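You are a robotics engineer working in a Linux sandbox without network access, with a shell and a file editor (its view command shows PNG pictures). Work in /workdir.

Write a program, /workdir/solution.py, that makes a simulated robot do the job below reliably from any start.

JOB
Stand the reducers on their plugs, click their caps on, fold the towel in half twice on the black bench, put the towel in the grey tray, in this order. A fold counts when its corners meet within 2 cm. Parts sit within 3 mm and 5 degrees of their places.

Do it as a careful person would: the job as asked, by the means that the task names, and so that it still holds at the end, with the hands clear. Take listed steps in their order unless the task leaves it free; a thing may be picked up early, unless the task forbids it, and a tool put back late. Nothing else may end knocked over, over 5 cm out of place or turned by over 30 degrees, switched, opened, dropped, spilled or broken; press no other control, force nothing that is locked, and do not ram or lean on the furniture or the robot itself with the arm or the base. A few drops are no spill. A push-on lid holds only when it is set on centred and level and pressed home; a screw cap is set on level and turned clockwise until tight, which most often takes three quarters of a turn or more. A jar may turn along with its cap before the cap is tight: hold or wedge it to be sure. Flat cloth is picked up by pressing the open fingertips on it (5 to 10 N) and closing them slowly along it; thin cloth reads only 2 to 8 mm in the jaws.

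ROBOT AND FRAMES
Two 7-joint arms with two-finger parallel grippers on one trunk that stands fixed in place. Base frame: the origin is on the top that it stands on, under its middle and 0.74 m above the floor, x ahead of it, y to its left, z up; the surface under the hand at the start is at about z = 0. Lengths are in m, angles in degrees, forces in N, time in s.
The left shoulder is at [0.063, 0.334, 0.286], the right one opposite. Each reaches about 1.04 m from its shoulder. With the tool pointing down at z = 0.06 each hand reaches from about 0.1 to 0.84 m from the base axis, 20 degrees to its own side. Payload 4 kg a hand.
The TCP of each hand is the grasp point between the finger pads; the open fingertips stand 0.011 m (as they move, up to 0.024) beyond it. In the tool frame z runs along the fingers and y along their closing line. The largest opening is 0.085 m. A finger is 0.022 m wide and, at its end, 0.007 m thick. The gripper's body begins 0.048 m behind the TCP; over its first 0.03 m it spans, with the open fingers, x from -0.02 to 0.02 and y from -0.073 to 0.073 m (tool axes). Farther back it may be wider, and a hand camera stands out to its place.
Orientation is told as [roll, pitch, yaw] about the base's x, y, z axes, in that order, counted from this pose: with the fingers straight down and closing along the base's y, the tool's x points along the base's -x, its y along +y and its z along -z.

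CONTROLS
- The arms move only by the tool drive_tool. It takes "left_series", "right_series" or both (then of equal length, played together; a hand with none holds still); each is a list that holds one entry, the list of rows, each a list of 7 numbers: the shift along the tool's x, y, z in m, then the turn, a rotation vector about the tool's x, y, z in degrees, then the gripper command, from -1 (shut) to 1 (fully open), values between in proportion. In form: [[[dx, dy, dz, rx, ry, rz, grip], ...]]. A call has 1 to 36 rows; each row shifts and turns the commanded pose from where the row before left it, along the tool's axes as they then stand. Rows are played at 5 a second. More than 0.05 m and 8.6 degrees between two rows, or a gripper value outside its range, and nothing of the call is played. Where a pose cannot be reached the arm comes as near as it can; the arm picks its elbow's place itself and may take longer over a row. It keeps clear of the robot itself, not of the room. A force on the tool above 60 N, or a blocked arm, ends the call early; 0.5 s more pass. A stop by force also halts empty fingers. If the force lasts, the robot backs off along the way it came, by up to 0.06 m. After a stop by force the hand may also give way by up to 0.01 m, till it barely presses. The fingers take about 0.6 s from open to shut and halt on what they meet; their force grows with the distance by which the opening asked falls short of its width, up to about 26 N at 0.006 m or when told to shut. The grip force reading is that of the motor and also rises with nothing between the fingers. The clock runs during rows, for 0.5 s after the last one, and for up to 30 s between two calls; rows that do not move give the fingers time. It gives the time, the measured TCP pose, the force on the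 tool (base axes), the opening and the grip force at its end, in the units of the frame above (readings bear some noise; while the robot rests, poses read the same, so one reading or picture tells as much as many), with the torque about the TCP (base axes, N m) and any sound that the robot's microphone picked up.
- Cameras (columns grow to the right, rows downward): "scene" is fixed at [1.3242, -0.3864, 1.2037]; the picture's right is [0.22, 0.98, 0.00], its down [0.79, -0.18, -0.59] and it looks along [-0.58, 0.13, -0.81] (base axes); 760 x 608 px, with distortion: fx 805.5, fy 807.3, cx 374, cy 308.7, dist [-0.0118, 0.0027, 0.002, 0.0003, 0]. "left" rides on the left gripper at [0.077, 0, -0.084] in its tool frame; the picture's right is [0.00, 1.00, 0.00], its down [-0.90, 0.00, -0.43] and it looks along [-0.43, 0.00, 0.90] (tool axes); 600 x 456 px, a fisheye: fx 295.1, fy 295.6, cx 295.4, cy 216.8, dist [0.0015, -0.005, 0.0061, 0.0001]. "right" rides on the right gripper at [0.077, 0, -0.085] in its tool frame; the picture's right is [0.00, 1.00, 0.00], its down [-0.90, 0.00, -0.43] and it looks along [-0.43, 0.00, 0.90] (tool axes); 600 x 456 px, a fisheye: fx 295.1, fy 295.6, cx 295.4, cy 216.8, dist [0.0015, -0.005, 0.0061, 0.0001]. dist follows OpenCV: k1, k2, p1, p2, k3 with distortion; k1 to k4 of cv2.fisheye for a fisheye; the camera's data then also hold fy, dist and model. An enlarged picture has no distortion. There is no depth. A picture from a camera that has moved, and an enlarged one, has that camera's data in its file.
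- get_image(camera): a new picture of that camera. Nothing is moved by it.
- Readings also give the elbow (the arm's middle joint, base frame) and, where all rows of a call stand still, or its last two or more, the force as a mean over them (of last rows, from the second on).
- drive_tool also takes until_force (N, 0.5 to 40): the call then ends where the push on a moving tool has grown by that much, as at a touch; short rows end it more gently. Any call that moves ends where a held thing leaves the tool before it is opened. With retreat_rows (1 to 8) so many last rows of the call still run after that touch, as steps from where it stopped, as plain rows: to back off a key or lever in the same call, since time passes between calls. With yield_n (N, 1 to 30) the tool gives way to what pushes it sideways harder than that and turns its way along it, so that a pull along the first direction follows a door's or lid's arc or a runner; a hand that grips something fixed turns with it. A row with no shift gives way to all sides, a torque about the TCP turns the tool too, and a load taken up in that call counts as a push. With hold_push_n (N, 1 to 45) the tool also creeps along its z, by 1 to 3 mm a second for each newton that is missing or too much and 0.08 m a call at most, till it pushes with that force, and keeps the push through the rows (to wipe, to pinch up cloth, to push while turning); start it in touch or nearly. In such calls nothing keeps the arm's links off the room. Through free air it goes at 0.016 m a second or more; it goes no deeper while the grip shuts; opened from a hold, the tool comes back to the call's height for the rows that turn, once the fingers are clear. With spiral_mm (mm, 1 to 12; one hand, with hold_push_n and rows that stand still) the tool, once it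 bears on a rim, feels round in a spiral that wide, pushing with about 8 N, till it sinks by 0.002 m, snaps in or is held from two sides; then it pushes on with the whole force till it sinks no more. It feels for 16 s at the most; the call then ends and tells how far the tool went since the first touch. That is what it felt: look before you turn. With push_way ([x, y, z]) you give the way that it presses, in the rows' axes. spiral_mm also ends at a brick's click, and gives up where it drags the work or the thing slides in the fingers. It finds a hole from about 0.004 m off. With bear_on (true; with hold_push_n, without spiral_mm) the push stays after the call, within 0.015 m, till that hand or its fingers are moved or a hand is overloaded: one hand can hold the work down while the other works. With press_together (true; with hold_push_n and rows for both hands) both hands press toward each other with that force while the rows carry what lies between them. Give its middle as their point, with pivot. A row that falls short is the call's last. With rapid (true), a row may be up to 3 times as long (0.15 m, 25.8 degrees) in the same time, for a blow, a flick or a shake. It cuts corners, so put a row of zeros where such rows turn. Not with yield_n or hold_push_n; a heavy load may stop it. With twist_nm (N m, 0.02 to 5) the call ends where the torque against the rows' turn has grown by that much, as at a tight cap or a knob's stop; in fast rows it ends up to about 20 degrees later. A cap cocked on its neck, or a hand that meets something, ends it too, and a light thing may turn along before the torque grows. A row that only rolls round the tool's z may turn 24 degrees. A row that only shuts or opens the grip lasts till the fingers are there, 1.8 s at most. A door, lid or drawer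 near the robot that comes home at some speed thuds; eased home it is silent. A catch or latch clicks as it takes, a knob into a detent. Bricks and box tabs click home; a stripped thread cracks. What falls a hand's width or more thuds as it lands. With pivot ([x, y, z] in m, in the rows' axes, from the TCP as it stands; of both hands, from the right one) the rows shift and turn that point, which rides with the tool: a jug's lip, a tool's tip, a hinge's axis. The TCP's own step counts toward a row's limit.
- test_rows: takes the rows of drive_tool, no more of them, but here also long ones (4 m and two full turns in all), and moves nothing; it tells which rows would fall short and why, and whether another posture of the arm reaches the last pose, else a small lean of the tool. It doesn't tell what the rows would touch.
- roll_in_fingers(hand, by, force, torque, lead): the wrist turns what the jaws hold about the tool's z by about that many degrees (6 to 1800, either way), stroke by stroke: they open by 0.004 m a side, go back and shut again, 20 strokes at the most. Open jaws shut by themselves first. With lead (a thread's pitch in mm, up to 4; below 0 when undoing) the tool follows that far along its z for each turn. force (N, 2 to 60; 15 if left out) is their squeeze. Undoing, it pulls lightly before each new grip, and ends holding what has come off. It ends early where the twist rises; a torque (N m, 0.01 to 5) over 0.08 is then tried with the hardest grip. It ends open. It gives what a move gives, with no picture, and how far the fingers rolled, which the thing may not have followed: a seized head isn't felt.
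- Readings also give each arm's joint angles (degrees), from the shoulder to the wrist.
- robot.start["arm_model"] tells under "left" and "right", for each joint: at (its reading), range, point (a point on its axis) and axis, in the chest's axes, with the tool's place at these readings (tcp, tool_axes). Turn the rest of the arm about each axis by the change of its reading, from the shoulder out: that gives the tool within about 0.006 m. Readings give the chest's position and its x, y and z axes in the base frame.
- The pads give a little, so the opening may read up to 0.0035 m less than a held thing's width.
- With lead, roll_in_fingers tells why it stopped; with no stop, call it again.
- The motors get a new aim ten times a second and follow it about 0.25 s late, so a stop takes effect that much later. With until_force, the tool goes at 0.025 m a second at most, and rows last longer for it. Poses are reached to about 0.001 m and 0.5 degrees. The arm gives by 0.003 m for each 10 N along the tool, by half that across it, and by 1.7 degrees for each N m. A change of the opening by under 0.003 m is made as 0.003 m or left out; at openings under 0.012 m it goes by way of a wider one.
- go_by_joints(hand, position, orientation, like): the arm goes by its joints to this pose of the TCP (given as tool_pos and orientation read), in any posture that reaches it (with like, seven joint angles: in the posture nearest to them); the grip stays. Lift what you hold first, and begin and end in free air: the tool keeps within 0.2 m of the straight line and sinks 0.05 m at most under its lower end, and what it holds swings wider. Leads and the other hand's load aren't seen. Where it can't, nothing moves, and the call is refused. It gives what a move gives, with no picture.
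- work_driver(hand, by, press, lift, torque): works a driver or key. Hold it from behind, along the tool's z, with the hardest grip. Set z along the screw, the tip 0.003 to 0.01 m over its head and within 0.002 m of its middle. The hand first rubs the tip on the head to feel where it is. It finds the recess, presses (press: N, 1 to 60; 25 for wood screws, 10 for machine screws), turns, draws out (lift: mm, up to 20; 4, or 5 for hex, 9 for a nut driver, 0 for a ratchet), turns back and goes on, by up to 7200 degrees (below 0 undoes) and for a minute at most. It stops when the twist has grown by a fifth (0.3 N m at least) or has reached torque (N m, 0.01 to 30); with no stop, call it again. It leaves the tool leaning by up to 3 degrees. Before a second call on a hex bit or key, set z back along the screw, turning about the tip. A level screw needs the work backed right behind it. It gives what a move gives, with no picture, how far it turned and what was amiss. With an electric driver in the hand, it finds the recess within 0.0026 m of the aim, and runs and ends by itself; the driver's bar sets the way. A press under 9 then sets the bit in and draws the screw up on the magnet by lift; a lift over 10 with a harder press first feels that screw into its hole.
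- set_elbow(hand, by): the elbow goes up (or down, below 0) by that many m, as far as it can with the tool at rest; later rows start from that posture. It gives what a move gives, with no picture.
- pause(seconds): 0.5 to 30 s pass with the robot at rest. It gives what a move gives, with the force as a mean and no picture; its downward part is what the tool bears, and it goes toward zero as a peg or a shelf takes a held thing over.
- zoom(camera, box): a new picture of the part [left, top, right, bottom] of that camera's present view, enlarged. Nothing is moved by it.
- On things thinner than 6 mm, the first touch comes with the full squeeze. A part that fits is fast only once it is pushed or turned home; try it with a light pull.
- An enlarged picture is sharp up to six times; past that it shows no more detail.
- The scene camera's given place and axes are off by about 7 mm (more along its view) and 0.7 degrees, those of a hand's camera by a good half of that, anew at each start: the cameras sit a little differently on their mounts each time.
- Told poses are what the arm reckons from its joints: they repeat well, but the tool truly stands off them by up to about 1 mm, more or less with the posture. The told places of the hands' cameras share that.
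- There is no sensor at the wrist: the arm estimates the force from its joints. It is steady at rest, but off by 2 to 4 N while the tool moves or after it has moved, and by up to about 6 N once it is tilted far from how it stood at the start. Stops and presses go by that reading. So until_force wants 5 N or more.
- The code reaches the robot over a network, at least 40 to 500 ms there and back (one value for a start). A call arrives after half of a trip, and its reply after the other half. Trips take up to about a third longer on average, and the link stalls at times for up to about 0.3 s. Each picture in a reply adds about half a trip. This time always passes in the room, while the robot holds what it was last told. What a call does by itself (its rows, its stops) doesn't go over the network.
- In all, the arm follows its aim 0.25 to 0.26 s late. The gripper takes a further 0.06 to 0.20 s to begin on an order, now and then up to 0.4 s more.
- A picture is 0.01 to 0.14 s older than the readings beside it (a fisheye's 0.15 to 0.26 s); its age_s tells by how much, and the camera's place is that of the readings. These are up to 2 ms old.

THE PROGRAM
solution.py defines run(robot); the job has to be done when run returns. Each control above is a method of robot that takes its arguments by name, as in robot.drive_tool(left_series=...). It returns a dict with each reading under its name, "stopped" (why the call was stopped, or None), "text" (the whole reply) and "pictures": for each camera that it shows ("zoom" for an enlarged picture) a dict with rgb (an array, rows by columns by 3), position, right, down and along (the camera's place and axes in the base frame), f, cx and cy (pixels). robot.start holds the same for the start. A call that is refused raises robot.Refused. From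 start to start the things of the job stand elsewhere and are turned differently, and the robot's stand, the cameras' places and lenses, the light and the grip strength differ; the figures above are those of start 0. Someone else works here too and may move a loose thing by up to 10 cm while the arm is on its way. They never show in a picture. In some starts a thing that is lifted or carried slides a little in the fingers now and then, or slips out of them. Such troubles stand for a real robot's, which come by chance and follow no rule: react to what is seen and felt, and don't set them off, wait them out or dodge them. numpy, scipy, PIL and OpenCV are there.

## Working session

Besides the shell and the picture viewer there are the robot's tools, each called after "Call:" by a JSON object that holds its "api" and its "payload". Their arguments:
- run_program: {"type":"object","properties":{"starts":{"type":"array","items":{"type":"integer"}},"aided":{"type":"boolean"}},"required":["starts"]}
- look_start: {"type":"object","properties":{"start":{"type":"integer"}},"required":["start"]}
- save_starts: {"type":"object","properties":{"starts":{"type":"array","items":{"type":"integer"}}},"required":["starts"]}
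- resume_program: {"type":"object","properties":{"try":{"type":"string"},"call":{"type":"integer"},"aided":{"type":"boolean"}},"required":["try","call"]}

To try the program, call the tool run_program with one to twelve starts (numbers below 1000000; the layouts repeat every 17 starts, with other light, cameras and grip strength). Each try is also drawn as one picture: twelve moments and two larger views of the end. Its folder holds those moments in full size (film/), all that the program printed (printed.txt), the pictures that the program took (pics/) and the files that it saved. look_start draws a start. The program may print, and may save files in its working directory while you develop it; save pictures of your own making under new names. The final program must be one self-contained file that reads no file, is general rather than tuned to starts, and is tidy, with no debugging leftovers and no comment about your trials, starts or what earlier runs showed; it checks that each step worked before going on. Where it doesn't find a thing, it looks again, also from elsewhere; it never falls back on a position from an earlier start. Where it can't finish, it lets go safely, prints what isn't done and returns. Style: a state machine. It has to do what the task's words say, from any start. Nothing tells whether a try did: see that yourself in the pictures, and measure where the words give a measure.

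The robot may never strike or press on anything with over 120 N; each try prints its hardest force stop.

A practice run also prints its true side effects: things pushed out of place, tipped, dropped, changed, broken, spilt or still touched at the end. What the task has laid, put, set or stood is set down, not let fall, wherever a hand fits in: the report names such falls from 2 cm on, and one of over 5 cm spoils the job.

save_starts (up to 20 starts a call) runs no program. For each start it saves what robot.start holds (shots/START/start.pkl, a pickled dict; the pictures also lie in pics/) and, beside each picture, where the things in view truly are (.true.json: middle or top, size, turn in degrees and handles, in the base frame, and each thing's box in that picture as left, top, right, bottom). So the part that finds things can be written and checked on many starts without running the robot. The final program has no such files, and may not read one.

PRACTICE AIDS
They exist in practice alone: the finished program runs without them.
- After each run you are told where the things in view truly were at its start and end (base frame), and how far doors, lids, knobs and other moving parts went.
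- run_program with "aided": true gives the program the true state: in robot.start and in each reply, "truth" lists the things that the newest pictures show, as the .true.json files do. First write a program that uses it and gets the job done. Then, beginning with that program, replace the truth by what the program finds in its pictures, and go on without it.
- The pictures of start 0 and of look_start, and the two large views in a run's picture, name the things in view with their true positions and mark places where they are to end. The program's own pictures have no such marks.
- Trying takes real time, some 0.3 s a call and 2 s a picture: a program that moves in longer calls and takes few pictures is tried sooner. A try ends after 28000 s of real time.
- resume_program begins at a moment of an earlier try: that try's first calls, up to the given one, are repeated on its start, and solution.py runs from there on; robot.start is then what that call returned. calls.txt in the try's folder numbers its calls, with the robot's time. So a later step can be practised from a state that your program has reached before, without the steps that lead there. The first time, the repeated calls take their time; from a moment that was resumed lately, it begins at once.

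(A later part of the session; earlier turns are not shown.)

```bash
cd /workdir; cat dev/src/30_body.py dev/src/25_cloth.py
```

```text
# ---------------------------------------------------------------- the robot

class Body:
    """The robot's arms, grippers and cameras."""

    def __init__(self, robot):
        self.robot = robot
        self.reading = robot.start
        self.sounds = ""
        self.opening = {hand: OPEN for hand in HANDS}
        self.mounts = {camera: np.zeros(6) for camera in ("scene",) + HANDS}
        self.shoulder, self.wrist_sense = {}, {}
        for hand in HANDS:
            model = robot.start["arm_model"][hand]
            points = np.array(model["point"])
            self.shoulder[hand] = points[1] + robot.start["chest position"]
            self.wrist_sense[hand] = np.sign(np.dot(model["axis"][6], np.array(model["tool_axes"])[2]))
            self.upper_arm, self.forearm = norm(points[3] - points[1]), norm(points[5] - points[3])
            self.hand_length = norm(points[5] - model["tcp"])
        self.tilts = self._least_tilts()

    def _least_tilts(self):
        """For each distance from the shoulder and height, in cm, the least outward tilt at which the fingertips get there."""
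        tilts = np.arange(-56.0, 57.0, 2.0)
        spots = grid(np.arange(0.0, 1.05, 0.01), np.arange(0.0, 0.6, 0.01), tilts)
        poses = np.zeros(spots.shape[:-1] + (6,))
        poses[..., [0, 2, 4]], poses[..., 3] = spots, 180.0
        poses[..., :3] += at_height(self.shoulder["left"], 0.0) - tool_axes(poses[0, 0])[..., 2] * tip_reach(0.0)
        return tilts[np.argmin(np.abs(tilts) + 3000 * np.maximum(0.016 - self.arm("left", poses)[2], 0), -1)]

    def tilt(self, hand, tips):
        """The least outward tilt at which the hand's fingertips get to these points."""
        cells = 100 * np.stack([norm(tips[..., :2] - self.shoulder[hand][:2]), tips[..., 2]])
        return ndimage.map_coordinates(self.tilts, cells.reshape(2, -1), order=1, mode="nearest").reshape(tips.shape[:-1])

    def holding_poses(self, hand, tips, yaws):
        """Poses that put the shut fingertips at these points, as upright as the arm allows."""
        tips = np.asarray(tips, float)
        off_middle = heading(yaws - self.middle_yaw(hand, tips))
        tilt = self.tilt(hand, tips)[..., None] * off_middle * [1, -1]
        poses = np.concatenate([tips, np.broadcast_to(yaws, tips.shape[:-1])[..., None], tilt], -1)
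        return advanced(poses, -tip_reach(0.0))

    def tips(self, hand):
        """Where the shut fingertips are."""
        return self.place(hand) + self.axes(hand)[:, 2] * tip_reach(0.0)

    def place(self, hand):
        return np.array(self.reading[f"{hand}_tool_pos"], float)

    def axes(self, hand):
        return Rotation.from_euler("xyz", self.reading[f"{hand}_orientation"], degrees=True).as_matrix() @ TOOL_DOWN

    def width(self, hand):
        return self.reading[f"{hand}_width"]

    def force(self, hand):
        return np.array(self.reading[f"{hand}_force"], float)

    def pose(self, hand):
        """The measured pose; its yaw counts whole turns as the last joint does."""
        pose = np.r_[self.place(hand), tool_angles(self.axes(hand))]
        wound = self.middle_yaw(hand, pose) - self.wrist_sense[hand] * self.reading[f"{hand}_joint angles"][6]
        pose[3] = wound + wrap(pose[3] - wound)
        return pose

    def middle_yaw(self, hand, place):
        """The yaw at which the last joint is in the middle of its range."""
        return bearing(np.asarray(place)[..., :2] - self.shoulder[hand][:2]) + 180.0

    def arm(self, hand, poses):
        """Wrist and elbow for these poses, and the room in metres that is left to the arm's limits."""
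        along = tool_axes(poses)[..., 2]
        wrist = poses[..., :3] - self.hand_length * along
        span = wrist - self.shoulder[hand]
        length = np.clip(norm(span), 0.15, self.upper_arm + self.forearm - 1e-4)
        ahead = (length ** 2 + self.upper_arm ** 2 - self.forearm ** 2) / (2 * length)
        aside = unit(UP - unit(span) * unit(span)[..., 2:])
        elbow = self.shoulder[hand] + unit(span) * ahead[..., None] + aside * np.sqrt(self.upper_arm ** 2 - ahead ** 2)[..., None]
        bend = np.degrees(np.arccos(np.clip(np.sum(unit(wrist - elbow) * along, -1), -1, 1)))
        wound = np.abs(poses[..., 3] - self.middle_yaw(hand, poses))
        limits = [self.upper_arm + self.forearm - 0.012 - norm(span), norm(span) - 0.255, norm(span[..., :2]) - 0.15,
                  (112 - bend) * 0.003, (bend - 12) * 0.003, (182 - wound) * 0.002]
        return wrist, elbow, np.min(limits, 0)

    def view(self, camera, picture=None):
        """A new picture of that camera, or one that was taken with the present readings."""
        picture = picture or self.robot.get_image(camera=camera)["pictures"][camera]
        tool = (self.place(camera), self.axes(camera), self.width(camera)) if camera in HANDS else None
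        return View(picture, camera, tool).mount(self.mounts[camera])

    def rows(self, tracks, openings):
        rows = []
        for before, after, opening in zip(tracks[:-1], tracks[1:], openings):
            axes = tool_axes(before)
            turn = Rotation.from_matrix(axes.T @ tool_axes(after)).as_rotvec(degrees=True)
            grip = np.clip(2 * opening / OPEN - 1, -1, 1)
            rows.append([float(v) for v in (*((after[:3] - before[:3]) @ axes), *turn, grip)])
        return rows

    def move(self, paths, speed=0.2, openings=None, rest=1, least=1, **options):
        """Drive each hand through its poses, leg by leg and together, then stand still for some rows.

        Openings are reached gradually over the first leg. Returns why the call was stopped, if it was.
        """
        paths = {hand: np.atleast_2d(np.array(path, float)) for hand, path in paths.items()}
        tracks = {hand: [self.pose(hand)] for hand in paths}
        grips = {hand: [] for hand in paths}
        for leg in range(len(next(iter(paths.values())))):
            steps = {hand: paths[hand][leg] - tracks[hand][-1] for hand in paths}
            count = max(max(norm(step[:3]) / (0.2 * speed), norm(step[3:]) / 8.0) for step in steps.values())
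            count = max(int(np.ceil(count - 1e-6)), least)
            for hand, step in steps.items():
                wanted = (openings or {}).get(hand, self.opening[hand])
                tracks[hand] += list(tracks[hand][-1] + np.outer(np.arange(1, count + 1) / count, step))
                grips[hand] += list(np.linspace(self.opening[hand], wanted, count + 1)[1:])
                self.opening[hand] = wanted
        rows = {hand: self.rows(track + track[-1:] * rest, grips[hand] + grips[hand][-1:] * rest) for hand, track in tracks.items()}
        return self.play(rows, **options)

    def reaches(self, paths):
        """Whether the arms can go through these poses from where they are."""
        series = {f"{hand}_series": [self.rows([self.pose(hand), *path], [self.opening[hand]] * len(path))] for hand, path in paths.items()}
        try:
            return "every row is in reach" in self.robot.test_rows(**series)["text"]
        except self.robot.Refused:
            return False

    def play(self, rows, **options):
        for first in range(0, len(next(iter(rows.values()))), 36):
            self.reading = self.robot.drive_tool(**{f"{hand}_series": [part[first:first + 36]] for hand, part in rows.items()}, **options)
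            self.sounds += f" {self.reading.get('heard') or ''}"
            if self.reading["stopped"]:
                break
        return self.reading["stopped"]

    def stay(self, hands, rows=1, **options):
        return self.move({hand: self.pose(hand) for hand in hands}, rest=rows - 1, **options)

    def grip(self, openings, rows=1, **options):
        """Bring the fingers to these openings over so many rows, with the hands at rest."""
        return self.move({hand: self.pose(hand) for hand in openings}, openings=openings, least=rows, **options)

    def settle(self, hand, pose):
        """Go to a pose close by, and take out what the arm falls short of it."""
        for _ in range(3):
            miss = pose - self.pose(hand)
            if norm(miss[:2]) < 0.0004 and abs(miss[2]) < 0.001 and norm(miss[3:]) < 0.5:
                break
            self.move({hand: pose}, speed=0.08)

    def lift(self, hand, by, speed=0.12):
        return self.move({hand: shifted(self.pose(hand), [0, 0, by])}, speed=speed)

    def lower(self, hand, z, force, speed=0.02):
        """Go straight down to this height; True if the hand met something on the way."""
        return bool(self.move({hand: raised(self.pose(hand), z)}, speed=speed, until_force=force))

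    def push_down(self, hand, force, rows, **options):
        """Bear down with this force, wherever the fingers point."""
        return self.stay([hand], rows, hold_push_n=force, push_way=[float(v) for v in -self.axes(hand)[2]], **options)

    def elbow_up(self, hand):
        short = self.arm(hand, self.pose(hand))[1][2] - self.reading[f"{hand}_elbow"][2]
        if short > 0.025:
            self.reading = self.robot.set_elbow(hand=hand, by=float(short))


def hand_balls(width):
    """Balls [x, y, z, radius], in the tool's frame, that cover a hand at this opening."""
    gap, tip = width / 2, tip_reach(width)
    finger = [(-0.007, gap + 0.004, tip - 0.005, 0.005), (0.007, gap + 0.004, tip - 0.005, 0.005),
              (-0.005, gap + 0.007, tip - 0.022, 0.009), (0.005, gap + 0.007, tip - 0.022, 0.009),
              (0.0, gap + 0.016, tip - 0.046, 0.017), (0.0, gap / 2 + 0.034, -0.068, 0.021)]
    trunk = [(0.0, 0.0, z, 0.046) for z in (-0.1, -0.15, -0.2, -0.25, -0.31)]
    fittings = [(0.086, 0.0, -0.097, 0.026), (0.056, 0.0, -0.115, 0.02), (0.055, 0.0, -0.19, 0.045), (-0.038, 0.0, -0.105, 0.026)]
    return np.array(finger + [(x, -y, z, r) for x, y, z, r in finger] + trunk + fittings)


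class Room:
    """What the hands have to keep clear of, and the choice of poses and ways among it."""

    def __init__(self, body):
        self.body = body
        self.plate = self.leaflet = self.tray = self.brink = None
        self.posts = np.zeros((0, 4))
        self.wariness = 0.02

    def balls(self, hand, poses, width):
        """Middles and radii of balls over the hand, then over the arm, and the room to the arm's limits."""
        local = hand_balls(width)
        middles = poses[..., None, :3] + np.einsum("...ij,kj->...ki", tool_axes(poses), local[:, :3])
        wrist, elbow, room = self.body.arm(hand, poses)
        shares = np.linspace(0.2, 1.0, 5)[:, None]
        shoulder = self.body.shoulder[hand]
        limbs = [wrist[..., None, :] + shares * (elbow - wrist)[..., None, :], shoulder + shares * (elbow - shoulder)[..., None, :]]
        return np.concatenate([middles] + limbs, -2), np.r_[local[:, 3], np.full(10, 0.05)], room

    def gaps(self, hand, poses, width, posts=None, other=None):
        """For each pose, the least gap between the arm and things, and the room to the arm's limits.

        Posts are upright cylinders [x, y, radius, top]; other is the pose of the other hand.
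        """
        poses = np.asarray(poses, float)
        middles, radii, room = self.balls(hand, poses, width)
        own = [(*self.body.shoulder[h][:2], 0.06, 0.36) for h in HANDS] + [(0.0, 0.0, 0.06, 0.16), (-0.01, 0.0, 0.035, 1.0)]
        posts = np.concatenate([self.posts if posts is None else np.reshape(posts, (-1, 4)), own])
        near = middles[..., :-10, None, :]
        beside = np.maximum(norm(near[..., :2] - posts[:, :2]) - posts[:, 2], 0.0)
        gap = (np.hypot(beside, np.maximum(near[..., 2] - posts[:, 3], 0.0)).min(-1) - radii[:-10]).min(-1)
        gap = np.minimum(gap, (middles[..., 4:, 2] - radii[4:])[..., radii[4:] > 0.015].min(-1))
        if self.leaflet is not None:
            gap = np.minimum(gap, (self.to_leaflet(middles) - radii).min(-1) - 0.008)
        if self.tray is not None:
            beside = np.abs(np.abs(in_frame(self.tray, middles)).max(-1) - TRAY_HALF)
            gap = np.minimum(gap, (np.hypot(beside, np.maximum(middles[..., 2] - TRAY_RIM, 0.0)) - radii).min(-1))
        other = self.body.pose(fellow(hand)) if other is None else np.asarray(other)
        others, other_radii, _ = self.balls(fellow(hand), other, self.body.opening[fellow(hand)])
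        apart = norm(middles[..., :, None, :] - others[..., None, :, :]) - radii[:, None] - other_radii - 0.01
        apart[..., -10:, :] -= self.wariness
        apart[..., :-10, -10:] -= self.wariness
        from_mast = norm(middles[..., -10:, :2] - own[-1][:2]).min(-1) - 0.1
        return np.minimum(np.minimum(gap, from_mast), apart.min((-1, -2))), room

    def to_leaflet(self, points):
        local = in_frame(self.leaflet, points)
        depth, height = local[..., 1] + LEAFLET_HALF[1], points[..., 2]
        slope = unit(LEAFLET_SLOPE)
        front = height * -slope[0] - depth * slope[1]
        over = -depth * slope[0] + height * slope[1] - norm(LEAFLET_SLOPE)
        section = np.where((front > 0) & (over > 0), np.hypot(front, over),
                           np.max([front, height - LEAFLET_SLOPE[1], depth - 2 * LEAFLET_HALF[1]], 0))
        return np.hypot(np.maximum(section, 0.0), np.maximum(np.abs(local[..., 0]) - LEAFLET_HALF[0], 0.0))

    def clearance(self, places, overhang=0.0):
        """How far these places of the bench are from the things that stay on it, and from its edges."""
        def outside(pose, half):
            beyond = np.abs(in_frame(pose, places)) - half
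            return norm(np.maximum(beyond, 0.0)) + np.minimum(beyond.max(-1), 0.0)

        feet = [*(self.body.shoulder[hand][:2] for hand in HANDS), np.zeros(2)]
        gaps = [norm(places - foot) - 0.055 for foot in feet]
        gaps += [outside(pose, half) for pose, half in ((self.plate, PLATE_HALF), (self.leaflet, LEAFLET_HALF), (self.tray, TRAY_HALF)) if pose is not None]
        if self.brink is not None:
            depth = in_frame(self.brink, places)[..., 1]
            gaps += [depth + overhang, BENCH_DEPTH - depth]
        return np.min(gaps, 0)

    def in_sight(self, view, place):
        """Whether the camera sees this place of the bench, and not the leaflet in front of it."""
        return self.leaflet is None or self.to_leaflet(np.linspace(at_height(place, 0.02), view.place, 80)).min() > 0.004

    def strain(self, hand, poses, width, posts=None, other=None, rise=0.06):
        """How awkward it is to work at each pose and to rise from it; 100 and more where it can't be done."""
        poses = np.asarray(poses, float)
        gap, room = np.minimum(self.gaps(hand, poses, width, posts, other),
                               self.gaps(hand, shifted(poses, [0, 0, rise]), width, posts, other))
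        wound = np.abs(poses[..., 3] - self.body.middle_yaw(hand, poses))
        return (600 * np.maximum(0.014 - gap, 0) + 30 * np.maximum(0.04 - gap, 0) + 60 * np.maximum(0.025 - room, 0)
                + (wound / 110) ** 2 + (wound / 145) ** 8 + 100 * (gap < 0.001) + (room < 0) * (100 - 1000 * room))

    def way(self, hand, goal, height, width):
        """Poses that lead from where the hand is to the goal: up, across and down."""
        start = self.body.pose(hand)
        aside = across(unit(goal[:2] - start[:2]))
        best = None
        for extra, bow in sorted(itertools.product((0.0, 0.05, 0.12, 0.24), (0.0, -0.08, 0.08, -0.18, 0.18)), key=lambda c: c[0] + abs(c[1])):
            first, last = (raised(pose, max(pose[2], height + extra)) for pose in (start, goal))
            path = [first, shifted((first + last) / 2, bow * aside), last, goal]
            legs = np.concatenate([np.linspace(a, b, 8) for a, b in zip(path[:2], path[1:3])])
            gap, room = self.gaps(hand, legs, width)
            slack = min(gap.min() - min(0.02, gap[0], gap[-1]), room.min() - min(0.0, room[0]))
            if best is None or slack > best[0]:
                best = slack, path
            if slack > -0.001:
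                break
        return [pose for before, pose in zip([start] + best[1], best[1]) if norm(pose - before) > 0.002] or [goal]

    def travel(self, hand, goal, height, opening=None, speed=0.24):
        """Take the hand to the goal, crossing at this height at least."""
        body = self.body
        opening = body.opening[hand] if opening is None else opening
        for _ in range(3):
            path = self.way(hand, goal, height, max(opening, body.width(hand)))
            stopped = body.move({hand: path}, speed=speed, openings={hand: opening}, rest=2)
            miss = body.pose(hand) - goal
            if norm(miss[:3]) < 0.006 and norm(miss[3:]) < 3.0:
                return
            if stopped and "left the tool" in stopped:
                raise Trouble("the load has left the fingers")
            dbg('  short', hand, miss, stopped, body.reading['text'][:300])
            body.elbow_up(hand)
            for stuck in (fellow(hand), hand):
                if stuck == hand or body.width(stuck) > 0.02:
                    self.ease(stuck)
        raise Trouble(f"the {hand} hand doesn't get to its place")

    def ease(self, hand):
        """Take a hand out of a tight spot, by short steps toward more room."""
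        body = self.body
        for _ in range(5):
            steps = shifted(np.tile(body.pose(hand), (18, 1)), 0.04 * grid([-1, 0, 1], [-1, 0, 1], [0, 0.6]).reshape(-1, 3))
            slack = np.minimum(*self.gaps(hand, steps, body.width(hand)))
            stay = 8
            better = [k for k in np.argsort(-slack)[:8] if slack[k] > slack[stay] + 0.002]
            step = next((k for k in better if body.reaches({hand: steps[k:k + 1]})), None) if slack[stay] < 0.04 else None
            dbg('  ease', hand, slack[stay], step)
            if step is None:
                return
            body.move({hand: steps[step]}, speed=0.1)

    def look_pose(self, hand, target, height, turn=0.0):
        """An easy pose, about this much turned from the wrist's middle, whose camera looks at the target."""
        yaws = self.body.middle_yaw(hand, target) + turn + np.arange(-45.0, 46.0, 15.0)
        options = grid(yaws, np.arange(-30.0, 41.0, 10.0), [0.0, 0.04, 0.08]).reshape(-1, 3)
        poses = np.c_[np.tile(at_height(target, height), (len(options), 1)), options[:, :2], np.zeros(len(options))]
        poses[:, :2] -= heading(options[:, 0] + 180) * (0.1 * height - 0.03) + unit(target[:2] - self.body.shoulder[hand][:2]) * options[:, 2:]
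        strain = self.strain(hand, poses, OPEN, rise=0.0) + np.abs(options[:, 1]) / 10 + 20 * options[:, 2] + np.abs(options[:, 0] - yaws[3]) / 20
        return poses[strain.argmin()]

    def look(self, hand, target, height, turn=0.0):
        self.travel(hand, self.look_pose(hand, target, height, turn), height, OPEN)
        return self.body.view(hand)

    def look_over(self, hand, places):
        """A picture from the lowest easy pose at which the open fingers hide none of these places."""
        middle = (places.min(0) + places.max(0)) / 2
        options = grid(np.arange(-105.0, 106.0, 15.0), [0.0, -10.0, 10.0, 20.0, 30.0], np.arange(0.18, 0.52, 0.03), np.arange(-0.3, 0.2, 0.02))
        turn, lean, height, ahead = options.reshape(-1, 4).T
        yaw = self.body.middle_yaw(hand, middle) + turn
        poses = np.c_[middle - ahead[:, None] * heading(yaw), height, yaw, lean, 0 * lean]
        local = (at_height(places, 0.0) - poses[:, None, :3]) @ tool_axes(poses) - CAMERA_PLACE
        back = bearing(local[..., [2, 0]] * [1, -1])
        side = np.degrees(np.arcsin(np.abs(unit(local)[..., 1])))
        unseen = np.maximum(np.max([-14 - back, back - 32, side - 48], (0, 2)), 0.0)
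        costs = 30 * height + np.abs(lean) / 8 + 1.5 * unseen + np.abs(back.mean(1) - 9) / 10
        best = np.inf, None
        for some in np.array_split(np.argsort(costs)[:2400], 24):
            if costs[some[0]] < best[0]:
                total = costs[some] + self.strain(hand, poses[some], OPEN, rise=0.0)
                best = min(best, (total.min(), some[total.argmin()]))
        self.travel(hand, poses[best[1]], 0.18, OPEN)
        return self.body.view(hand)

    def park_pose(self, hand):
        """A pose out of the way, to the hand's own side."""
        place = self.body.shoulder[hand][:2] + (0.31 * heading(5.0) if hand == "left" else 0.42 * heading(-30.0))
        return np.r_[place, 0.34, self.body.middle_yaw(hand, place), 0.0, 0.0]

    def park(self, hand):
        if norm(self.body.place(hand) - self.park_pose(hand)[:3]) > 0.01:
            self.travel(hand, self.park_pose(hand), 0.2, OPEN)
# ---------------------------------------------------------------- the towel's outline

@dataclass
class Tip:
    """A point at which the towel's outline turns; its flaw is small where it looks like a flat corner."""
    place: np.ndarray
    inward: np.ndarray
    flaw: float


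def fit_line(points):
    """A point and the direction of the line through these points."""
    line = cv2.fitLine(np.float32(points) * 1000, cv2.DIST_HUBER, 1.0, 0.01, 0.01).ravel().astype(float)
    return line[2:] / 1000, line[:2] * np.sign(line[:2] @ (points[-1] - points[0]))


def crossing(first, second):
    (a, along_a), (b, along_b) = first, second
    slant = along_a @ across(along_b)
    return a + along_a * ((b - a) @ across(along_b)) / (slant if abs(slant) > 0.05 else 0.05)


def long_side_first(corners):
    sides = norm(np.roll(corners, -1, 0) - corners)
    return np.roll(corners, -int(sides[1::2].sum() > sides[::2].sum()), 0)


class Outline:
    """The towel as a picture shows it from above: points round it, counterclockwise and one STEP apart."""
    STEP = 0.002

    def __init__(self, view, points, hidden):
        self.view, self.points, self.hidden = view, points, hidden
        self.area = cv2.contourArea(np.float32(points))
        self.middle = (points.min(0) + points.max(0)) / 2

    @classmethod
    def find(cls, view, level=0.003):
        green = view.colours["green"]
        excess = cv2.GaussianBlur((green * (view.bright + 15)).astype(np.float32), (0, 0), 0.5)
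        share = excess / np.maximum(cv2.dilate(excess, np.ones((5, 5), np.uint8)), 4.0)
        plan = Plan((-0.15, -0.95), (1.0, 0.45), 0.001)
        green, share, clear = plan.lay(view, level, green, share, view.clear)
        cloth = cv2.morphologyEx(np.uint8((green > 0.045) & (share > 0.45) & (clear > 0.99)), cv2.MORPH_CLOSE, np.ones((5, 5), np.uint8))
        labels, count = ndimage.label(cloth)
        sure = np.bincount(labels[green > 0.12], minlength=count + 2)[1:]
        if sure.max() * plan.step ** 2 < 0.002:
            return None
        border = max(cv2.findContours(np.uint8(labels == 1 + sure.argmax()), cv2.RETR_EXTERNAL, cv2.CHAIN_APPROX_NONE)[0], key=len)
        border = ndimage.gaussian_filter1d(plan.place(border[:, 0, ::-1]), 1.5, axis=0, mode="wrap")
        if cv2.contourArea(np.float32(border), oriented=True) < 0:
            border = border[::-1]
        length = np.r_[0, np.cumsum(norm(np.diff(border, axis=0)))]
        points = np.stack([np.interp(np.arange(0, length[-1], cls.STEP), length, axis) for axis in border.T], -1)
        return cls(view, points, plan.read(cv2.erode(clear, np.ones((9, 9), np.uint8)), points) < 0.99)

    def stretch(self, index, near, far):
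        """The points from near to far along the outline from this one; backward where these are negative."""
        steps = np.arange(round(abs(near) / self.STEP), round(abs(far) / self.STEP) + 1)
        return self.points[(index + int(np.sign(far)) * steps) % len(self.points)]

    def covers(self, places):
        """How far inside the outline these places lie."""
        border = np.float32(self.points * 1000)
        return np.array([cv2.pointPolygonTest(border, (1000 * x, 1000 * y), True) for x, y in np.reshape(places, (-1, 2))]) / 1000

    def tips(self):
        """The outline's tips, the most corner-like first."""
        span = int(0.024 / self.STEP)
        ahead, behind = (unit(np.roll(self.points, shift, 0) - self.points) for shift in (-span, span))
        angle = (bearing(behind) - bearing(ahead)) % 360
        tips = []
        for index in np.flatnonzero((angle < 140) & (angle <= ndimage.minimum_filter1d(angle, 2 * span, mode="wrap")) & ~self.hidden):
            sides = [self.stretch(index, 0.008, far) for far in (0.05, -0.05)]
            lines = [fit_line(side) for side in sides]
            bent = max(np.abs((side - point) @ across(along)).max() for side, (point, along) in zip(sides, lines))
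            square = abs((bearing(lines[1][1]) - bearing(lines[0][1])) % 360 - 90)
            blunt = norm(crossing(*lines) - self.points[index])
            flaw = square / 15 + bent / 0.004 + max(blunt - 0.003, 0) / 0.006
            tips.append(Tip(self.points[index], unit(ahead[index] + behind[index]), float(flaw)))
        return sorted(tips, key=lambda tip: tip.flaw)

    def quadrangle(self):
        """The corners of the quadrangle that the outline follows, with a long side first, and how far its sides stray from it."""
        corners = cv2.boxPoints(cv2.minAreaRect(np.float32(self.points * 1000))).astype(float) / 1000
        for _ in range(2):
            ends = np.sort(norm(self.points - corners[:, None]).argmin(1))
            lengths = (np.roll(ends, -1) - ends) % len(self.points) * self.STEP
            sides = [self.stretch(end, min(0.026, length / 3), max(length - 0.026, 2 * length / 3, self.STEP)) for end, length in zip(ends, lengths)]
            lines = [fit_line(side) for side in sides]
            corners = np.array([crossing(lines[k - 1], lines[k]) for k in range(4)])
        stray = max(np.abs((side - point) @ across(along)).max() for side, (point, along) in zip(sides, lines))
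        return long_side_first(corners), stray
```

```bash
cd /workdir; cat dev/src/50_towel.py; cat dev/x17.py dev/xl.py dev/bx.sh dev/res.sh dev/h1.py dev/mk.py
```

```text
# ---------------------------------------------------------------- working the towel

SIDES = {"left": 1.0, "right": -1.0}
BACK_TO_BACK = {"left": 180.0, "right": 0.0}
CLOSE = 0.2
BITE = 0.033
HELD_WIDTH = 0.0004


@dataclass
class Pinch:
    """Where the fingertips gather cloth, the direction in which they close, and their opening before and after.

    The hand drifts by so much along that direction while they close.
    """
    place: np.ndarray
    closing: float
    opening: float = 0.044
    gathered: float = 0.013
    level: float = 0.002
    force: float = 6.0
    drift: float = 0.0
    rise: float = 0.005

    @classmethod
    def at_tip(cls, tip):
        """One finger stays put on the cloth while the other sweeps the tip against it."""
        thick = tip.flaw > 1.5
        return cls(tip.place + (BITE - 0.022) * tip.inward, bearing(tip.inward), gathered=0.012 * thick, level=0.006, drift=0.022 - 0.006 * thick)

    @property
    def end(self):
        return self.place + self.drift * heading(self.closing)


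@dataclass
class Drape:
    """Cloth between two hands: their gap, and its corners once it is laid, ahead of and beside their middle."""
    gap: float
    corners: np.ndarray
    to_fold: bool = False

    @classmethod
    def of(cls, gap, hang, lead, front, back, to_fold=False):
        return cls(gap, np.array([[-hang, -back / 2], [lead, -front / 2], [lead, front / 2], [-hang, back / 2]]), to_fold)

    @property
    def hang(self):
        return -self.corners[0, 0]


def border(corners, count=6):
    """Points along the sides of a polygon, and its middle."""
    return np.concatenate([*np.linspace(corners, np.roll(corners, -1, 0), count, endpoint=False), [corners.mean(0)]])


def fold_pinches(corners, insets=(0.011, 0.011), **how):
    """The pinches at the middles of a rectangle's long sides, by which it is lifted to fold it."""
    corners = long_side_first(corners)
    middles = (corners[[0, 2]] + corners[[1, 3]]) / 2
    line = unit(middles[1] - middles[0])
    return [Pinch(middles[0] + insets[0] * line, bearing(line) + 90, **how), Pinch(middles[1] - insets[1] * line, bearing(line) + 90, **how)]


class Cloth:
    """Takes, carries and lays cloth with one hand or two."""

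    def __init__(self, body, room):
        self.body, self.room = body, room
        self.hands = []
        self.turns = {}
        self.under_way = False
        between = np.arange(*sorted(in_frame(room.brink, thing)[0] for thing in (room.plate, room.tray)), 0.015)
        places = on_bench(room.brink, grid(between, np.arange(0.015, 0.5, 0.015)).reshape(-1, 2))
        self.places = places[room.clearance(places) > 0.01]
        widest = between[room.clearance(on_bench(room.brink, grid(between, [0.26])[:, 0])).argmax()]
        self.home = np.r_[on_bench(room.brink, [widest, 0.13]), wrap(room.brink[2])]

    # ------------------------------------------------------------ planning

    def pinch_poses(self, hand, pinch, other, yaws=None):
        """The easiest pose for the pinch at each yaw, by default with the camera to either side, and its strain."""
        middle = self.body.middle_yaw(hand, pinch.place)
        options = grid(yaws or middle + (pinch.closing - 90 - middle) % 180 + [-180, 0], np.arange(-36.0, 37.0, 4.0))
        heights = pinch.level + 0.011 * np.sin(np.radians(np.abs(options[..., 1])))
        poses = np.concatenate([at_height(np.broadcast_to(pinch.place, options.shape), heights), options, 0 * options[..., :1]], -1)
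        poses = advanced(poses, -tip_reach(pinch.opening))
        strains = self.room.strain(hand, poses, pinch.opening, other=other) + np.abs(options[..., 1]) / 4
        lifted = self.body.holding_poses(hand, np.tile(at_height(pinch.place, 0.16), (len(options), 1)), options[:, 0, 0])
        strains += 1500 * np.maximum(0.005 - self.room.gaps(hand, lifted, 0.0, other=other)[0], 0.0)[:, None]
        return [(row[strain.argmin()], strain.min()) for row, strain in zip(poses, strains)]

    def pair_options(self, pinches):
        """The ways to make two pinches at once, the easiest first: strain, and for each hand its pinch and pose."""
        room, found = self.room, []
        for shared in (dict(zip(HANDS, pinches)), dict(zip(HANDS, pinches[::-1]))):
            line = shared["left"].place - shared["right"].place
            angle, width = self.pair_angle(line), shared["left"].opening
            choices = [self.pinch_poses(hand, shared[hand], room.park_pose(fellow(hand)), [angle + BACK_TO_BACK[hand]] if norm(line) < CLOSE else None)
                       for hand in HANDS]
            for (left, left_strain), (right, right_strain) in itertools.product(*choices):
                poses = {"left": left, "right": right}
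                gap = room.gaps("left", np.array([left, shifted(left, [0, 0, 0.06]), shifted(left, [0, 0, 0.12])]), width,
                                other=np.array([right, right, shifted(right, [0, 0, 0.12])]))[0].min()
                crowded = max(min(room.gaps("left", left, width, other=room.park_pose("right"))[0], 0.02) - gap, 0.0)
                strain = left_strain + right_strain + 400 * crowded + 100 * (gap < 0) + ((angle - self.home[2]) / 70) ** 4
                for hand in HANDS:
                    strain += ((poses[hand][3] + self.home[2] - angle - self.body.middle_yaw(hand, self.home)) / 150) ** 8
                found.append((strain, shared, poses))
        return sorted(found, key=lambda option: option[0])

    def rough_strain(self, left, right):
        """A quick guess at the strain of pinching at these places."""
        strain, angle = 0.0, self.pair_angle(left - right)
        for hand, places in zip(HANDS, (left, right)):
            wound = (angle + BACK_TO_BACK[hand] - self.body.middle_yaw(hand, places)) * (norm(left - right) < CLOSE)
            strain += np.abs(self.body.tilt(hand, at_height(places, 0.05))) / 4 + (wound / 145) ** 8 + 100 * (np.abs(wound) > 190)
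        return strain + ((angle - self.home[2]) / 70) ** 4

    def pair_angle(self, line):
        """The direction of a line from the right hand to the left, within half a turn of the bench's edge."""
        return self.home[2] + wrap(bearing(line) - self.home[2])

    def turns_of(self, poses):
        """Each hand's yaw against the line between the hands."""
        tips = {hand: advanced(poses[hand], tip_reach(0.0)) for hand in HANDS}
        return {hand: poses[hand][3] - self.pair_angle(tips["left"] - tips["right"]) for hand in HANDS}

    def pair_tips(self, spans, hand):
        """A hand's fingertips for spans, which are [x, y, z, angle, gap] of the line between the two hands."""
        return at_height(spans[..., :2] + SIDES[hand] * spans[..., 4:] / 2 * heading(spans[..., 3]), spans[..., 2])

    def pair_poses(self, spans, turns):
        return {hand: self.body.holding_poses(hand, self.pair_tips(spans, hand), spans[..., 3] + turns[hand]) for hand in HANDS}

    def lay_spans(self, ends, sense, drape, drag):
        """The spans of lays that end at these [x, y, way]; sense is 1 where the left hand is to the right of the way."""
        hang = drape.hang
        steps = np.array([(hang + drag + 0.02, hang + 0.03), (hang + drag - 0.03, hang - 0.02), (0.02 + drag / 2, 0.03), (0.0, 0.008)])
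        spans = np.zeros((len(ends), len(steps), 5))
        spans[..., :2] = on_bench(ends[:, None], steps[:, :1] * [-1, 0])
        spans[..., 2], spans[..., 3], spans[..., 4] = steps[:, 1], ends[:, 2:] - 90 * sense, drape.gap
        return spans

    def edge_spans(self, ends, slant, drape):
        """The spans of lays that draw the hanging cloth in over the bench's front edge, at first with this slant to it."""
        spans = self.lay_spans(ends, 1, drape, 0.0)
        way = (ends[:, 2] + self.home[2] + 90 + slant) / 2
        depth = in_frame(self.room.brink, ends)[:, 1] + 0.04 + drape.gap / 2 * abs(np.sin(np.radians(slant)))
        spans[:, :2, :2] = (ends[:, :2] - heading(way) * (depth / np.sin(np.radians(way - self.home[2])))[:, None])[:, None]
        spans[:, :2, 3] = self.home[2] + slant
        spans[:, 1:3, 2] = 0.012
        return spans

    def lay_costs(self, ends, spans, drape, turns):
        """A quick guess at the strain of these lays, and of the pinches that follow them."""
        body, room = self.body, self.room
        cost = 3 * norm(ends[:, :2] - self.home[:2])
        for hand in HANDS:
            tips = self.pair_tips(spans, hand)
            wound = np.abs(spans[..., 3] + turns[hand] - body.middle_yaw(hand, tips)).max(1)
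            balls, radii, _ = room.balls(hand, body.holding_poses(hand, tips[:, -1], spans[:, -1, 3] + turns[hand]), 0.03)
            crowded = np.maximum(0.03 - (room.to_leaflet(balls) - radii).min(1), 0)
            cramped = sum(np.maximum(0.19 - norm(tips[:, -1, :2] - foot[:2]), 0) for foot in body.shoulder.values())
            cost += (np.abs(body.tilt(hand, tips)).max(1) / 25) ** 3 + (wound / 140) ** 8 + 400 * crowded + 100 * cramped
        if drape.to_fold:
            first, second = (on_bench(ends, pinch.place) for pinch in fold_pinches(drape.corners))
            cost += np.minimum(self.rough_strain(first, second), self.rough_strain(second, first)) / 2
        return cost

    def roomy_ends(self, way, drape):
        """Ends [x, y, way] of lays that leave room round the cloth, and a cost for the lack of it."""
        ends = np.c_[self.places, np.full(len(self.places), way)]
        clear = self.room.clearance(on_bench(ends[:, None], border(drape.corners))).min(1)
        roomy = np.argsort(norm(ends[:, :2] - self.home[:2]) - 20 * np.minimum(clear, 0.04))[:200]
        return ends[roomy], 60 * np.maximum(0.05 - clear[roomy], 0) + 400 * np.maximum(0.015 - clear[roomy], 0)

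    def plan_lay(self, drape, turns, sense, drag=0.04):
        """The strain, the end [x, y, way] and the spans of the easiest lay from above."""
        swept = np.linspace(drape.corners[0], drape.corners[3], 6) - [drag + 0.02, 0]
        lays = []
        for turn in np.arange(-90.0, 91.0, 7.5):
            ends, cost = self.roomy_ends(self.home[2] + turn + 90 * sense, drape)
            behind = self.room.clearance(on_bench(ends[:, None], swept), overhang=0.03).min(1)
            lays.append((cost + 150 * np.maximum(0.01 - behind, 0) + (turn / 80) ** 2, ends, self.lay_spans(ends, sense, drape, drag)))
        return self.easiest(lays, drape, turns)

    def plan_edge_lay(self, drape, turns):
        """The strain, the end [x, y, way] and the spans of the easiest lay over the bench's front edge."""
        lays = []
        for slant, turn in itertools.product((0.0, -8.0, 8.0, -16.0), (0.0, -20.0, 10.0, 20.0, 30.0) if drape.to_fold else (0.0,)):
            ends, cost = self.roomy_ends(self.home[2] + slant + turn + 90, drape)
            spans = self.edge_spans(ends, slant, drape)
            swept = np.linspace(spans[:, 1], spans[:, -1], 5, axis=1)
            swept[..., 4] = 2 * drape.corners[2, 1]
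            beside = np.min([self.room.clearance(self.pair_tips(swept, hand)[..., :2], overhang=1.0).min(1) for hand in HANDS], 0)
            lays.append((cost + 300 * np.maximum(0.025 - beside, 0) + (slant / 10) ** 2 + (turn / 25) ** 2, ends, spans))
        return self.easiest(lays, drape, turns)

    def easiest(self, lays, drape, turns):
        """The best of these sets of lays, each given as costs, ends and spans."""
        found, best = [], None
        for cost, ends, spans in lays:
            cost = cost + self.lay_costs(ends, spans, drape, turns)
            found.append((cost.min(), ends[cost.argmin()], spans[cost.argmin()]))
        for cost, end, spans in sorted(found, key=lambda lay: lay[0])[:12]:
            if best and best[0] < cost:
                break
            cost += self.span_strain(np.r_[spans, [spans[1:3].mean(0), shifted(spans[-1], [0, 0, 0.12])]], turns)
            if drape.to_fold:
                cost += self.pair_options(fold_pinches(on_bench(end, drape.corners), (0.01, 0.024)))[0][0] / 2
            if best is None or cost < best[0]:
                best = cost, end, spans
        return best

    def span_strain(self, spans, turns):
        """How near the arms come to things, to each other and to their limits at these spans."""
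        poses, strain = self.pair_poses(spans, turns), 0.0
        for hand in HANDS:
            gap, slack = (each.min() for each in self.room.gaps(hand, poses[hand], 0.03, other=poses[fellow(hand)]))
            strain += 400 * max(0.015 - gap, 0) + 400 * max(-slack, 0) + 50 * (min(gap, slack) < 0)
        return strain

    # ------------------------------------------------------------ doing

    def held_by(self):
        return [hand for hand in self.hands if self.body.width(hand) > HELD_WIDTH]

    def check_hold(self):
        if self.held_by() != self.hands:
            raise Trouble("the towel has slipped out of the fingers")

    def hover(self, pinches, poses):
        for hand in sorted(poses, reverse=True):
            self.room.travel(hand, shifted(poses[hand], [0, 0, 0.07]), 0.13, pinches[hand].opening)

    def pinch(self, pinches, poses):
        """Gather cloth under the fingertips, squeeze it and lift it a little; returns the hands that have it."""
        body, force = self.body, min(pinches[hand].force for hand in poses)
        body.move({hand: shifted(pose, [0, 0, 0.018]) for hand, pose in poses.items()}, speed=0.15)
        body.move(poses, speed=0.06)
        body.stay(poses, 4, hold_push_n=force)
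        dbg('  pressed', *[x for h in poses for x in (h[0], body.pose(h), body.force(h))])
        body.move({hand: shifted(body.pose(hand), pinches[hand].end - pinches[hand].place) for hand in poses},
                  openings={hand: pinches[hand].gathered for hand in poses}, least=max(5, int(max(pinches[hand].opening for hand in poses) / 0.009)), hold_push_n=force, rest=0)
        if any(pinches[hand].gathered for hand in poses):
            body.move({hand: shifted(body.pose(hand), [0, 0, pinches[hand].rise]) for hand in poses}, rest=0)
            body.grip({hand: 0.0 for hand in poses}, rest=0)
        body.move({hand: shifted(body.pose(hand), [0, 0, 0.012]) for hand in poses}, speed=0.1, rest=0)
        got = [hand for hand in poses if body.width(hand) > HELD_WIDTH]
        dbg('  pinched', got, [body.width(h) * 1e3 for h in poses])
        self.hands = [hand for hand in HANDS if hand in self.hands + got]
        if len(self.hands) == 2:
            self.turns = self.turns_of({hand: body.pose(hand) for hand in HANDS})
        return got

    def unpinch(self, hand, pinch, pose):
        """Set a pinch down and spread its cloth again."""
        body = self.body
        self.hands = [other for other in self.hands if other != hand]
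        body.move({hand: shifted(pose, [0, 0, 0.003])}, speed=0.06, rest=0)
        body.grip({hand: 0.012}, rest=0)
        body.stay([hand], 3, hold_push_n=8.0)
        body.grip({hand: pinch.opening}, rows=6, hold_push_n=8.0, rest=0)
        body.lift(hand, 0.02)

    def span(self):
        left, right = (self.body.tips(hand) for hand in HANDS)
        return np.r_[(left + right) / 2, self.pair_angle(left - right), norm((left - right)[:2])]

    def track(self, spans, step):
        """Spans that lead in even steps from the present one through these."""
        track = [self.span()]
        for span in spans:
            change = span - track[-1]
            length = norm(change[:3]) + abs(np.radians(change[3]) * span[4] / 2) + abs(change[4]) / 2
            track += list(np.linspace(track[-1], span, 1 + max(1, int(np.ceil(length / step))))[1:])
        return np.array(track[1:])

    def carry(self, spans, speed, **options):
        """Take the line between the two hands through these spans."""
        stopped = self.body.move(self.pair_poses(self.track(spans, 0.2 * speed), self.turns), speed=1.5 * speed, **options)
        miss = self.span() - spans[-1]
        dbg('  carried', self.span(), 'miss', miss * [1e3, 1e3, 1e3, 1, 1e3], [self.body.width(h) * 1e3 for h in HANDS], stopped)
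        self.check_hold()
        if norm(miss[:3]) > 0.02:
            raise Trouble("the arms don't get where the towel is to go")

    def draw(self, hand, tips, yaws, speed=0.12):
        """Take one hand's fingertips through these points, at these yaws."""
        track, self.under_way = [np.r_[self.body.tips(hand), self.body.pose(hand)[3]]], True
        for goal in np.c_[tips, yaws]:
            length = max(norm(goal[:3] - track[-1][:3]) / (0.2 * speed), abs(goal[3] - track[-1][3]) / 7, 1)
            track += list(np.linspace(track[-1], goal, 1 + int(np.ceil(length)))[1:])
        track = np.array(track[1:])
        stopped = self.body.move({hand: self.body.holding_poses(hand, track[:, :3], track[:, 3])}, speed=1.5 * speed)
        dbg('  drawn', self.body.pose(hand), 'miss', (self.body.tips(hand) - track[-1, :3]) * 1e3, self.body.width(hand) * 1e3, stopped)
        self.check_hold()
        if norm(self.body.tips(hand) - track[-1, :3]) > 0.02:
            raise Trouble("the arm doesn't get where the towel is to go")

    def hang(self, hand, tips, yaw):
        """Lift the cloth with one hand to this point, by a way that the arm can go."""
        body = self.body
        now, goal = np.r_[body.tips(hand), body.pose(hand)[3]], np.r_[tips, yaw]
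        ways = []
        for shift, rise, turn in itertools.product((0.5, 0.2, 0.0, 0.8), (0.62, 0.3, 0.0), (1.0, 0.0)):
            between = now + [shift, shift, rise, turn] * (goal - now)
            track = np.r_[np.linspace(now, between, 7)[1:], np.linspace(between, goal, 7)[1:]]
            poses = body.holding_poses(hand, track[:, :3], track[:, 3])
            slack = np.minimum(*self.room.gaps(hand, poses, 0.03))
            ways.append((400 * np.maximum(0.015 - slack, 0).mean() + abs(shift - 0.5) - rise - turn / 2, between, poses))
        ways.sort(key=lambda way: way[0])
        between = next((way for way in ways[:8] if body.reaches({hand: way[2]})), ways[0])[1]
        self.draw(hand, [between[:3], tips], [between[3], yaw], speed=0.15)

    def lay(self, spans, speed):
        """Lift the cloth until it hangs, take it to the first of these spans, and lay it along the others."""
        span, first, ways, self.under_way = self.span(), spans[0], [], True
        for shift, turn, rise in itertools.product((0.0, 0.35, 0.7), (0.0, 0.5, 1.0), (0.8, 0.4)):
            between = span + [shift, shift, rise, turn, 1.0] * (first - span)
            ways.append((self.span_strain(self.track([between, first], 0.06), self.turns) + 2 * shift + turn + 4 * (0.8 - rise), between))
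        ways = [between for _, between in sorted(ways, key=lambda way: way[0])]
        between = next((way for way in ways[:8] if self.body.reaches(self.pair_poses(self.track([way, first], 0.06)[:36], self.turns))), ways[0])
        dbg('  via', between, [k for k, way in enumerate(ways) if way is between])
        self.carry([between, first], 0.14, rest=4)
        dbg_cloth(self.body, 'hang')
        self.carry(spans[1:], speed)
        self.under_way = False
        dbg_cloth(self.body, 'laid')

    def release(self, hands, opening=0.03):
        body, self.hands = self.body, [hand for hand in self.hands if hand not in hands]
        body.grip({hand: opening for hand in hands})
        body.move({hand: [shifted(body.pose(hand), [0, 0, rise]) for rise in (0.03, 0.1)] for hand in hands}, speed=0.14, rest=0)
H, D, INSET, OPENING, PRESS, STOW, LEAD, TIPZ = 0.04, 0.05, 0.022, 0.05, True, True, 0.022, 0.006
def run(robot):
    x = X(robot); f, cloth, body = x.f, x.cloth, x.body
    corners = x.half()
    pinches = fold_pinches(corners, (0.01, INSET), opening=0.053, gathered=0.01, rise=0.0015)
    strain, shared, poses = cloth.pair_options(pinches)[0]
    closed = next(h for h in HANDS if shared[h] is pinches[0]); hand = fellow(closed)
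    cloth.hover(shared, poses)
    out = unit(pinches[0].place - pinches[1].place); edge = corners[2:].mean(0)
    cloth.pinch(shared, {closed: poses[closed]})
    base = body.pose(closed)
    poses[hand] = shifted(poses[hand], (D - 0.002) * out); shared[hand].place = shared[hand].place + (D - 0.002) * out; shared[hand].opening = OPENING
    up = shifted(poses[hand], [0, 0, 0.07])
    body.move({closed: [shifted(base, [0, 0, H]), shifted(base, [*(0.7 * D * out), H]), shifted(base, [*(D * out), 0])], hand: [body.pose(hand), up, up]}, speed=0.06, openings={hand: OPENING})
    dbg_cloth(body, 'ridge', hand); x.zoom(edge + D * out, 0.08)
    if PRESS:
        cloth.pinch(shared, {hand: poses[hand]})
    else:
        body.move({hand: shifted(poses[hand], [0, 0, TIPZ - 0.002])}, speed=0.08)
        body.move({hand: shifted(poses[hand], [0, 0, TIPZ - 0.002 + tip_reach(0) - tip_reach(OPENING)])}, openings={hand: 0.01}, least=5, rest=0)
        body.grip({hand: 0.0}, rest=0); body.lift(hand, 0.01)
        cloth.hands = list(HANDS); cloth.turns = cloth.turns_of({h: body.pose(h) for h in HANDS})
    x.state('both'); dbg_cloth(body, 'pinched', hand); x.zoom(edge + D * out, 0.08)
    length, width = SHAPES[1]
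    drape = Drape.of(norm(pinches[0].place - pinches[1].place + (D - 0.002) * out) - 0.002, length / 2 - LEAD, LEAD, width, width)
    f.lay(drape); cloth.release(HANDS, 0.04); f.folds = 2
    f.survey(); f.misfit()
    if STOW:
        f.stow(); f.survey(); f.misfit(); x.zoom(x.corners().mean(0), 0.06)

class X:
    def __init__(self, robot):
        self.robot = robot
        self.job = dev_setup(robot); self.body, self.room = self.job.body, self.job.room
        self.f = Folder(self.body, self.room); self.cloth = self.f.cloth
    def corners(self):
        r = self.robot.get_image(camera='scene')
        return np.array([x for x in r['truth'] if x['name'] == 'towel'][0]['own_corners'])
    def state(self, what, hands=HANDS):
        b = self.body
        dbg(what, *[x for h in hands for x in (h[0], b.tips(h), b.force(h), b.width(h) * 1e3)], b.reading['stopped'])
    def shots(self, what, hands=HANDS):
        self.state(what, hands)
        for h in hands[1:]: self.robot.get_image(camera=h)
        dbg_cloth(self.body, what, hands[0])
    def bis(self, c, k): return unit(unit(c[k - 1, :2] - c[k, :2]) + unit(c[(k + 1) % 4, :2] - c[k, :2]))
    def pose(self, hand, place, closing, opening, level=0.002, other=None):
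        p = Pinch(np.array(place[:2]), closing, opening, level=level)
        return min(self.cloth.pinch_poses(hand, p, self.room.park_pose(fellow(hand)) if other is None else other), key=lambda o: o[1])[0]
    def down(self, poses, opening, force=6.0, **k):
        b = self.body
        for h in poses: self.room.travel(h, shifted(poses[h], [0, 0, 0.045]), 0.07, opening)
        b.move(poses, speed=0.08)
        b.stay(poses, 4, hold_push_n=force, **k)
    def up(self, hands, by=0.05):
        self.body.move({h: shifted(self.body.pose(h), [0, 0, by]) for h in hands}, speed=0.1)
    def slide(self, moves, force, speed=0.04):
        self.body.move({h: shifted(self.body.pose(h), v) for h, v in moves.items()}, speed=speed, hold_push_n=force, rest=0)
    def tip_pinch(self, h, place, inward, outer, opening, keep, gathered=0.0, rise=0.0, force=6.0):
        b = self.body
        P = {h: self.pose(h, place[:2] + (outer + opening / 2) * inward, bearing(inward), opening)}
        self.down(P, opening, force)
        b.move({h: shifted(b.pose(h), keep * (opening - gathered) / 2 * inward)}, openings={h: gathered}, least=5, hold_push_n=force, rest=0)
        if gathered:
            b.move({h: shifted(b.pose(h), [0, 0, rise])}, rest=0)
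            b.grip({h: 0.0}, rest=0)
        self.up([h], 0.05)
    def zoom(self, place, half=0.09):
        if not hasattr(self, 'scene'): self.scene = self.body.view('scene')
        c = self.scene.project(at_height(place, 0.02)); r = half / self.scene.pixel_size(at_height(place, 0.0))
        self.robot.zoom(camera='scene', box=[int(c[0] - r), int(c[1] - 0.8 * r), int(c[0] + r), int(c[1] + 0.8 * r)])
    def half(self, folds=1):
        f = self.f; f.folds = folds
        f.outline = Outline.find(self.body.view('right'), 0.002 + 0.0015 * folds)
        c = self.corners()[:, :2]; q = f.outline.quadrangle()[0]
        mids = np.array([q[:2].mean(0), q[2:].mean(0)])
        f.laid_by = mids[[norm(mids - c.mean(0)).argmax()]]
        f.misfit(); dbg_cloth(self.body, 'start')
        return f.long_middles()
#!/bin/bash
# bx.sh STATE FILE "python assignments"
cd /workdir; echo "$3" > /tmp/extra.py; ./dev/build.sh dev/st_$1.py dev/xl.py dev/$2.py /tmp/extra.py
#!/bin/bash
cd /workdir; for R in $(ls -d runs/* | tail -${1:-1}); do echo $R; grep -v -E '^layout|outline|unmoved' $R/dbg.txt | awk '{k=$1; if(k=="[pinch]"&&p==k) next; p=k; print}' | sed -E 's/ sides \[[^]]*\] diag \[[^]]*\] open [0-9.]*//; s/0\.([0-9]{3})/\1/g' | cut -c1-170; done; date

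def run(robot):
    job = dev_setup(robot)
    job.folder = Folder(job.body, job.room); job.stage = "towel"
    job.run("study")
# mk.py RUNDIR TIME -> call number; writes dev/st_<run>.py
import sys, re, pickle
R = '/workdir/runs/' + sys.argv[1]; T = float(sys.argv[2]); n = int(R.split('start')[1])
calls = [l.split() for l in open(R + '/calls.txt') if re.match(r'\d+ ', l)]
print([c[:4] for c in calls if abs(float(c[1]) - T) < 3])
t = open(R + '/dbg.txt').read(); S = t[t.index('STATE') + 6:].splitlines()[0]
st = pickle.load(open('/workdir/shots/%d/start.pkl' % (n % 17), 'rb'))
open('/workdir/dev/st_%s.py' % sys.argv[1], 'w').write('''
ARM_MODEL = %r
S = %s
def dev_setup(robot):
    robot.start.setdefault("arm_model", ARM_MODEL)
    robot.start.setdefault("chest position", %r)
    job = Job(robot); body, room = job.body, job.room
    for h in HANDS:
        w = body.width(h)
        body.opening[h] = OPEN if w > 0.08 else 0.0 if w < 0.015 else w
    for k in ('brink', 'plate', 'leaflet', 'tray'): setattr(room, k, np.array(S[k]))
    body.mounts = {k: np.array(v) for k, v in S['mounts'].items()}
    job.fitter.seats = [CLICKED] * 6; job.fitter.update_room()
    return job
''' % (st['arm_model'], S, list(st['chest position'])))
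```

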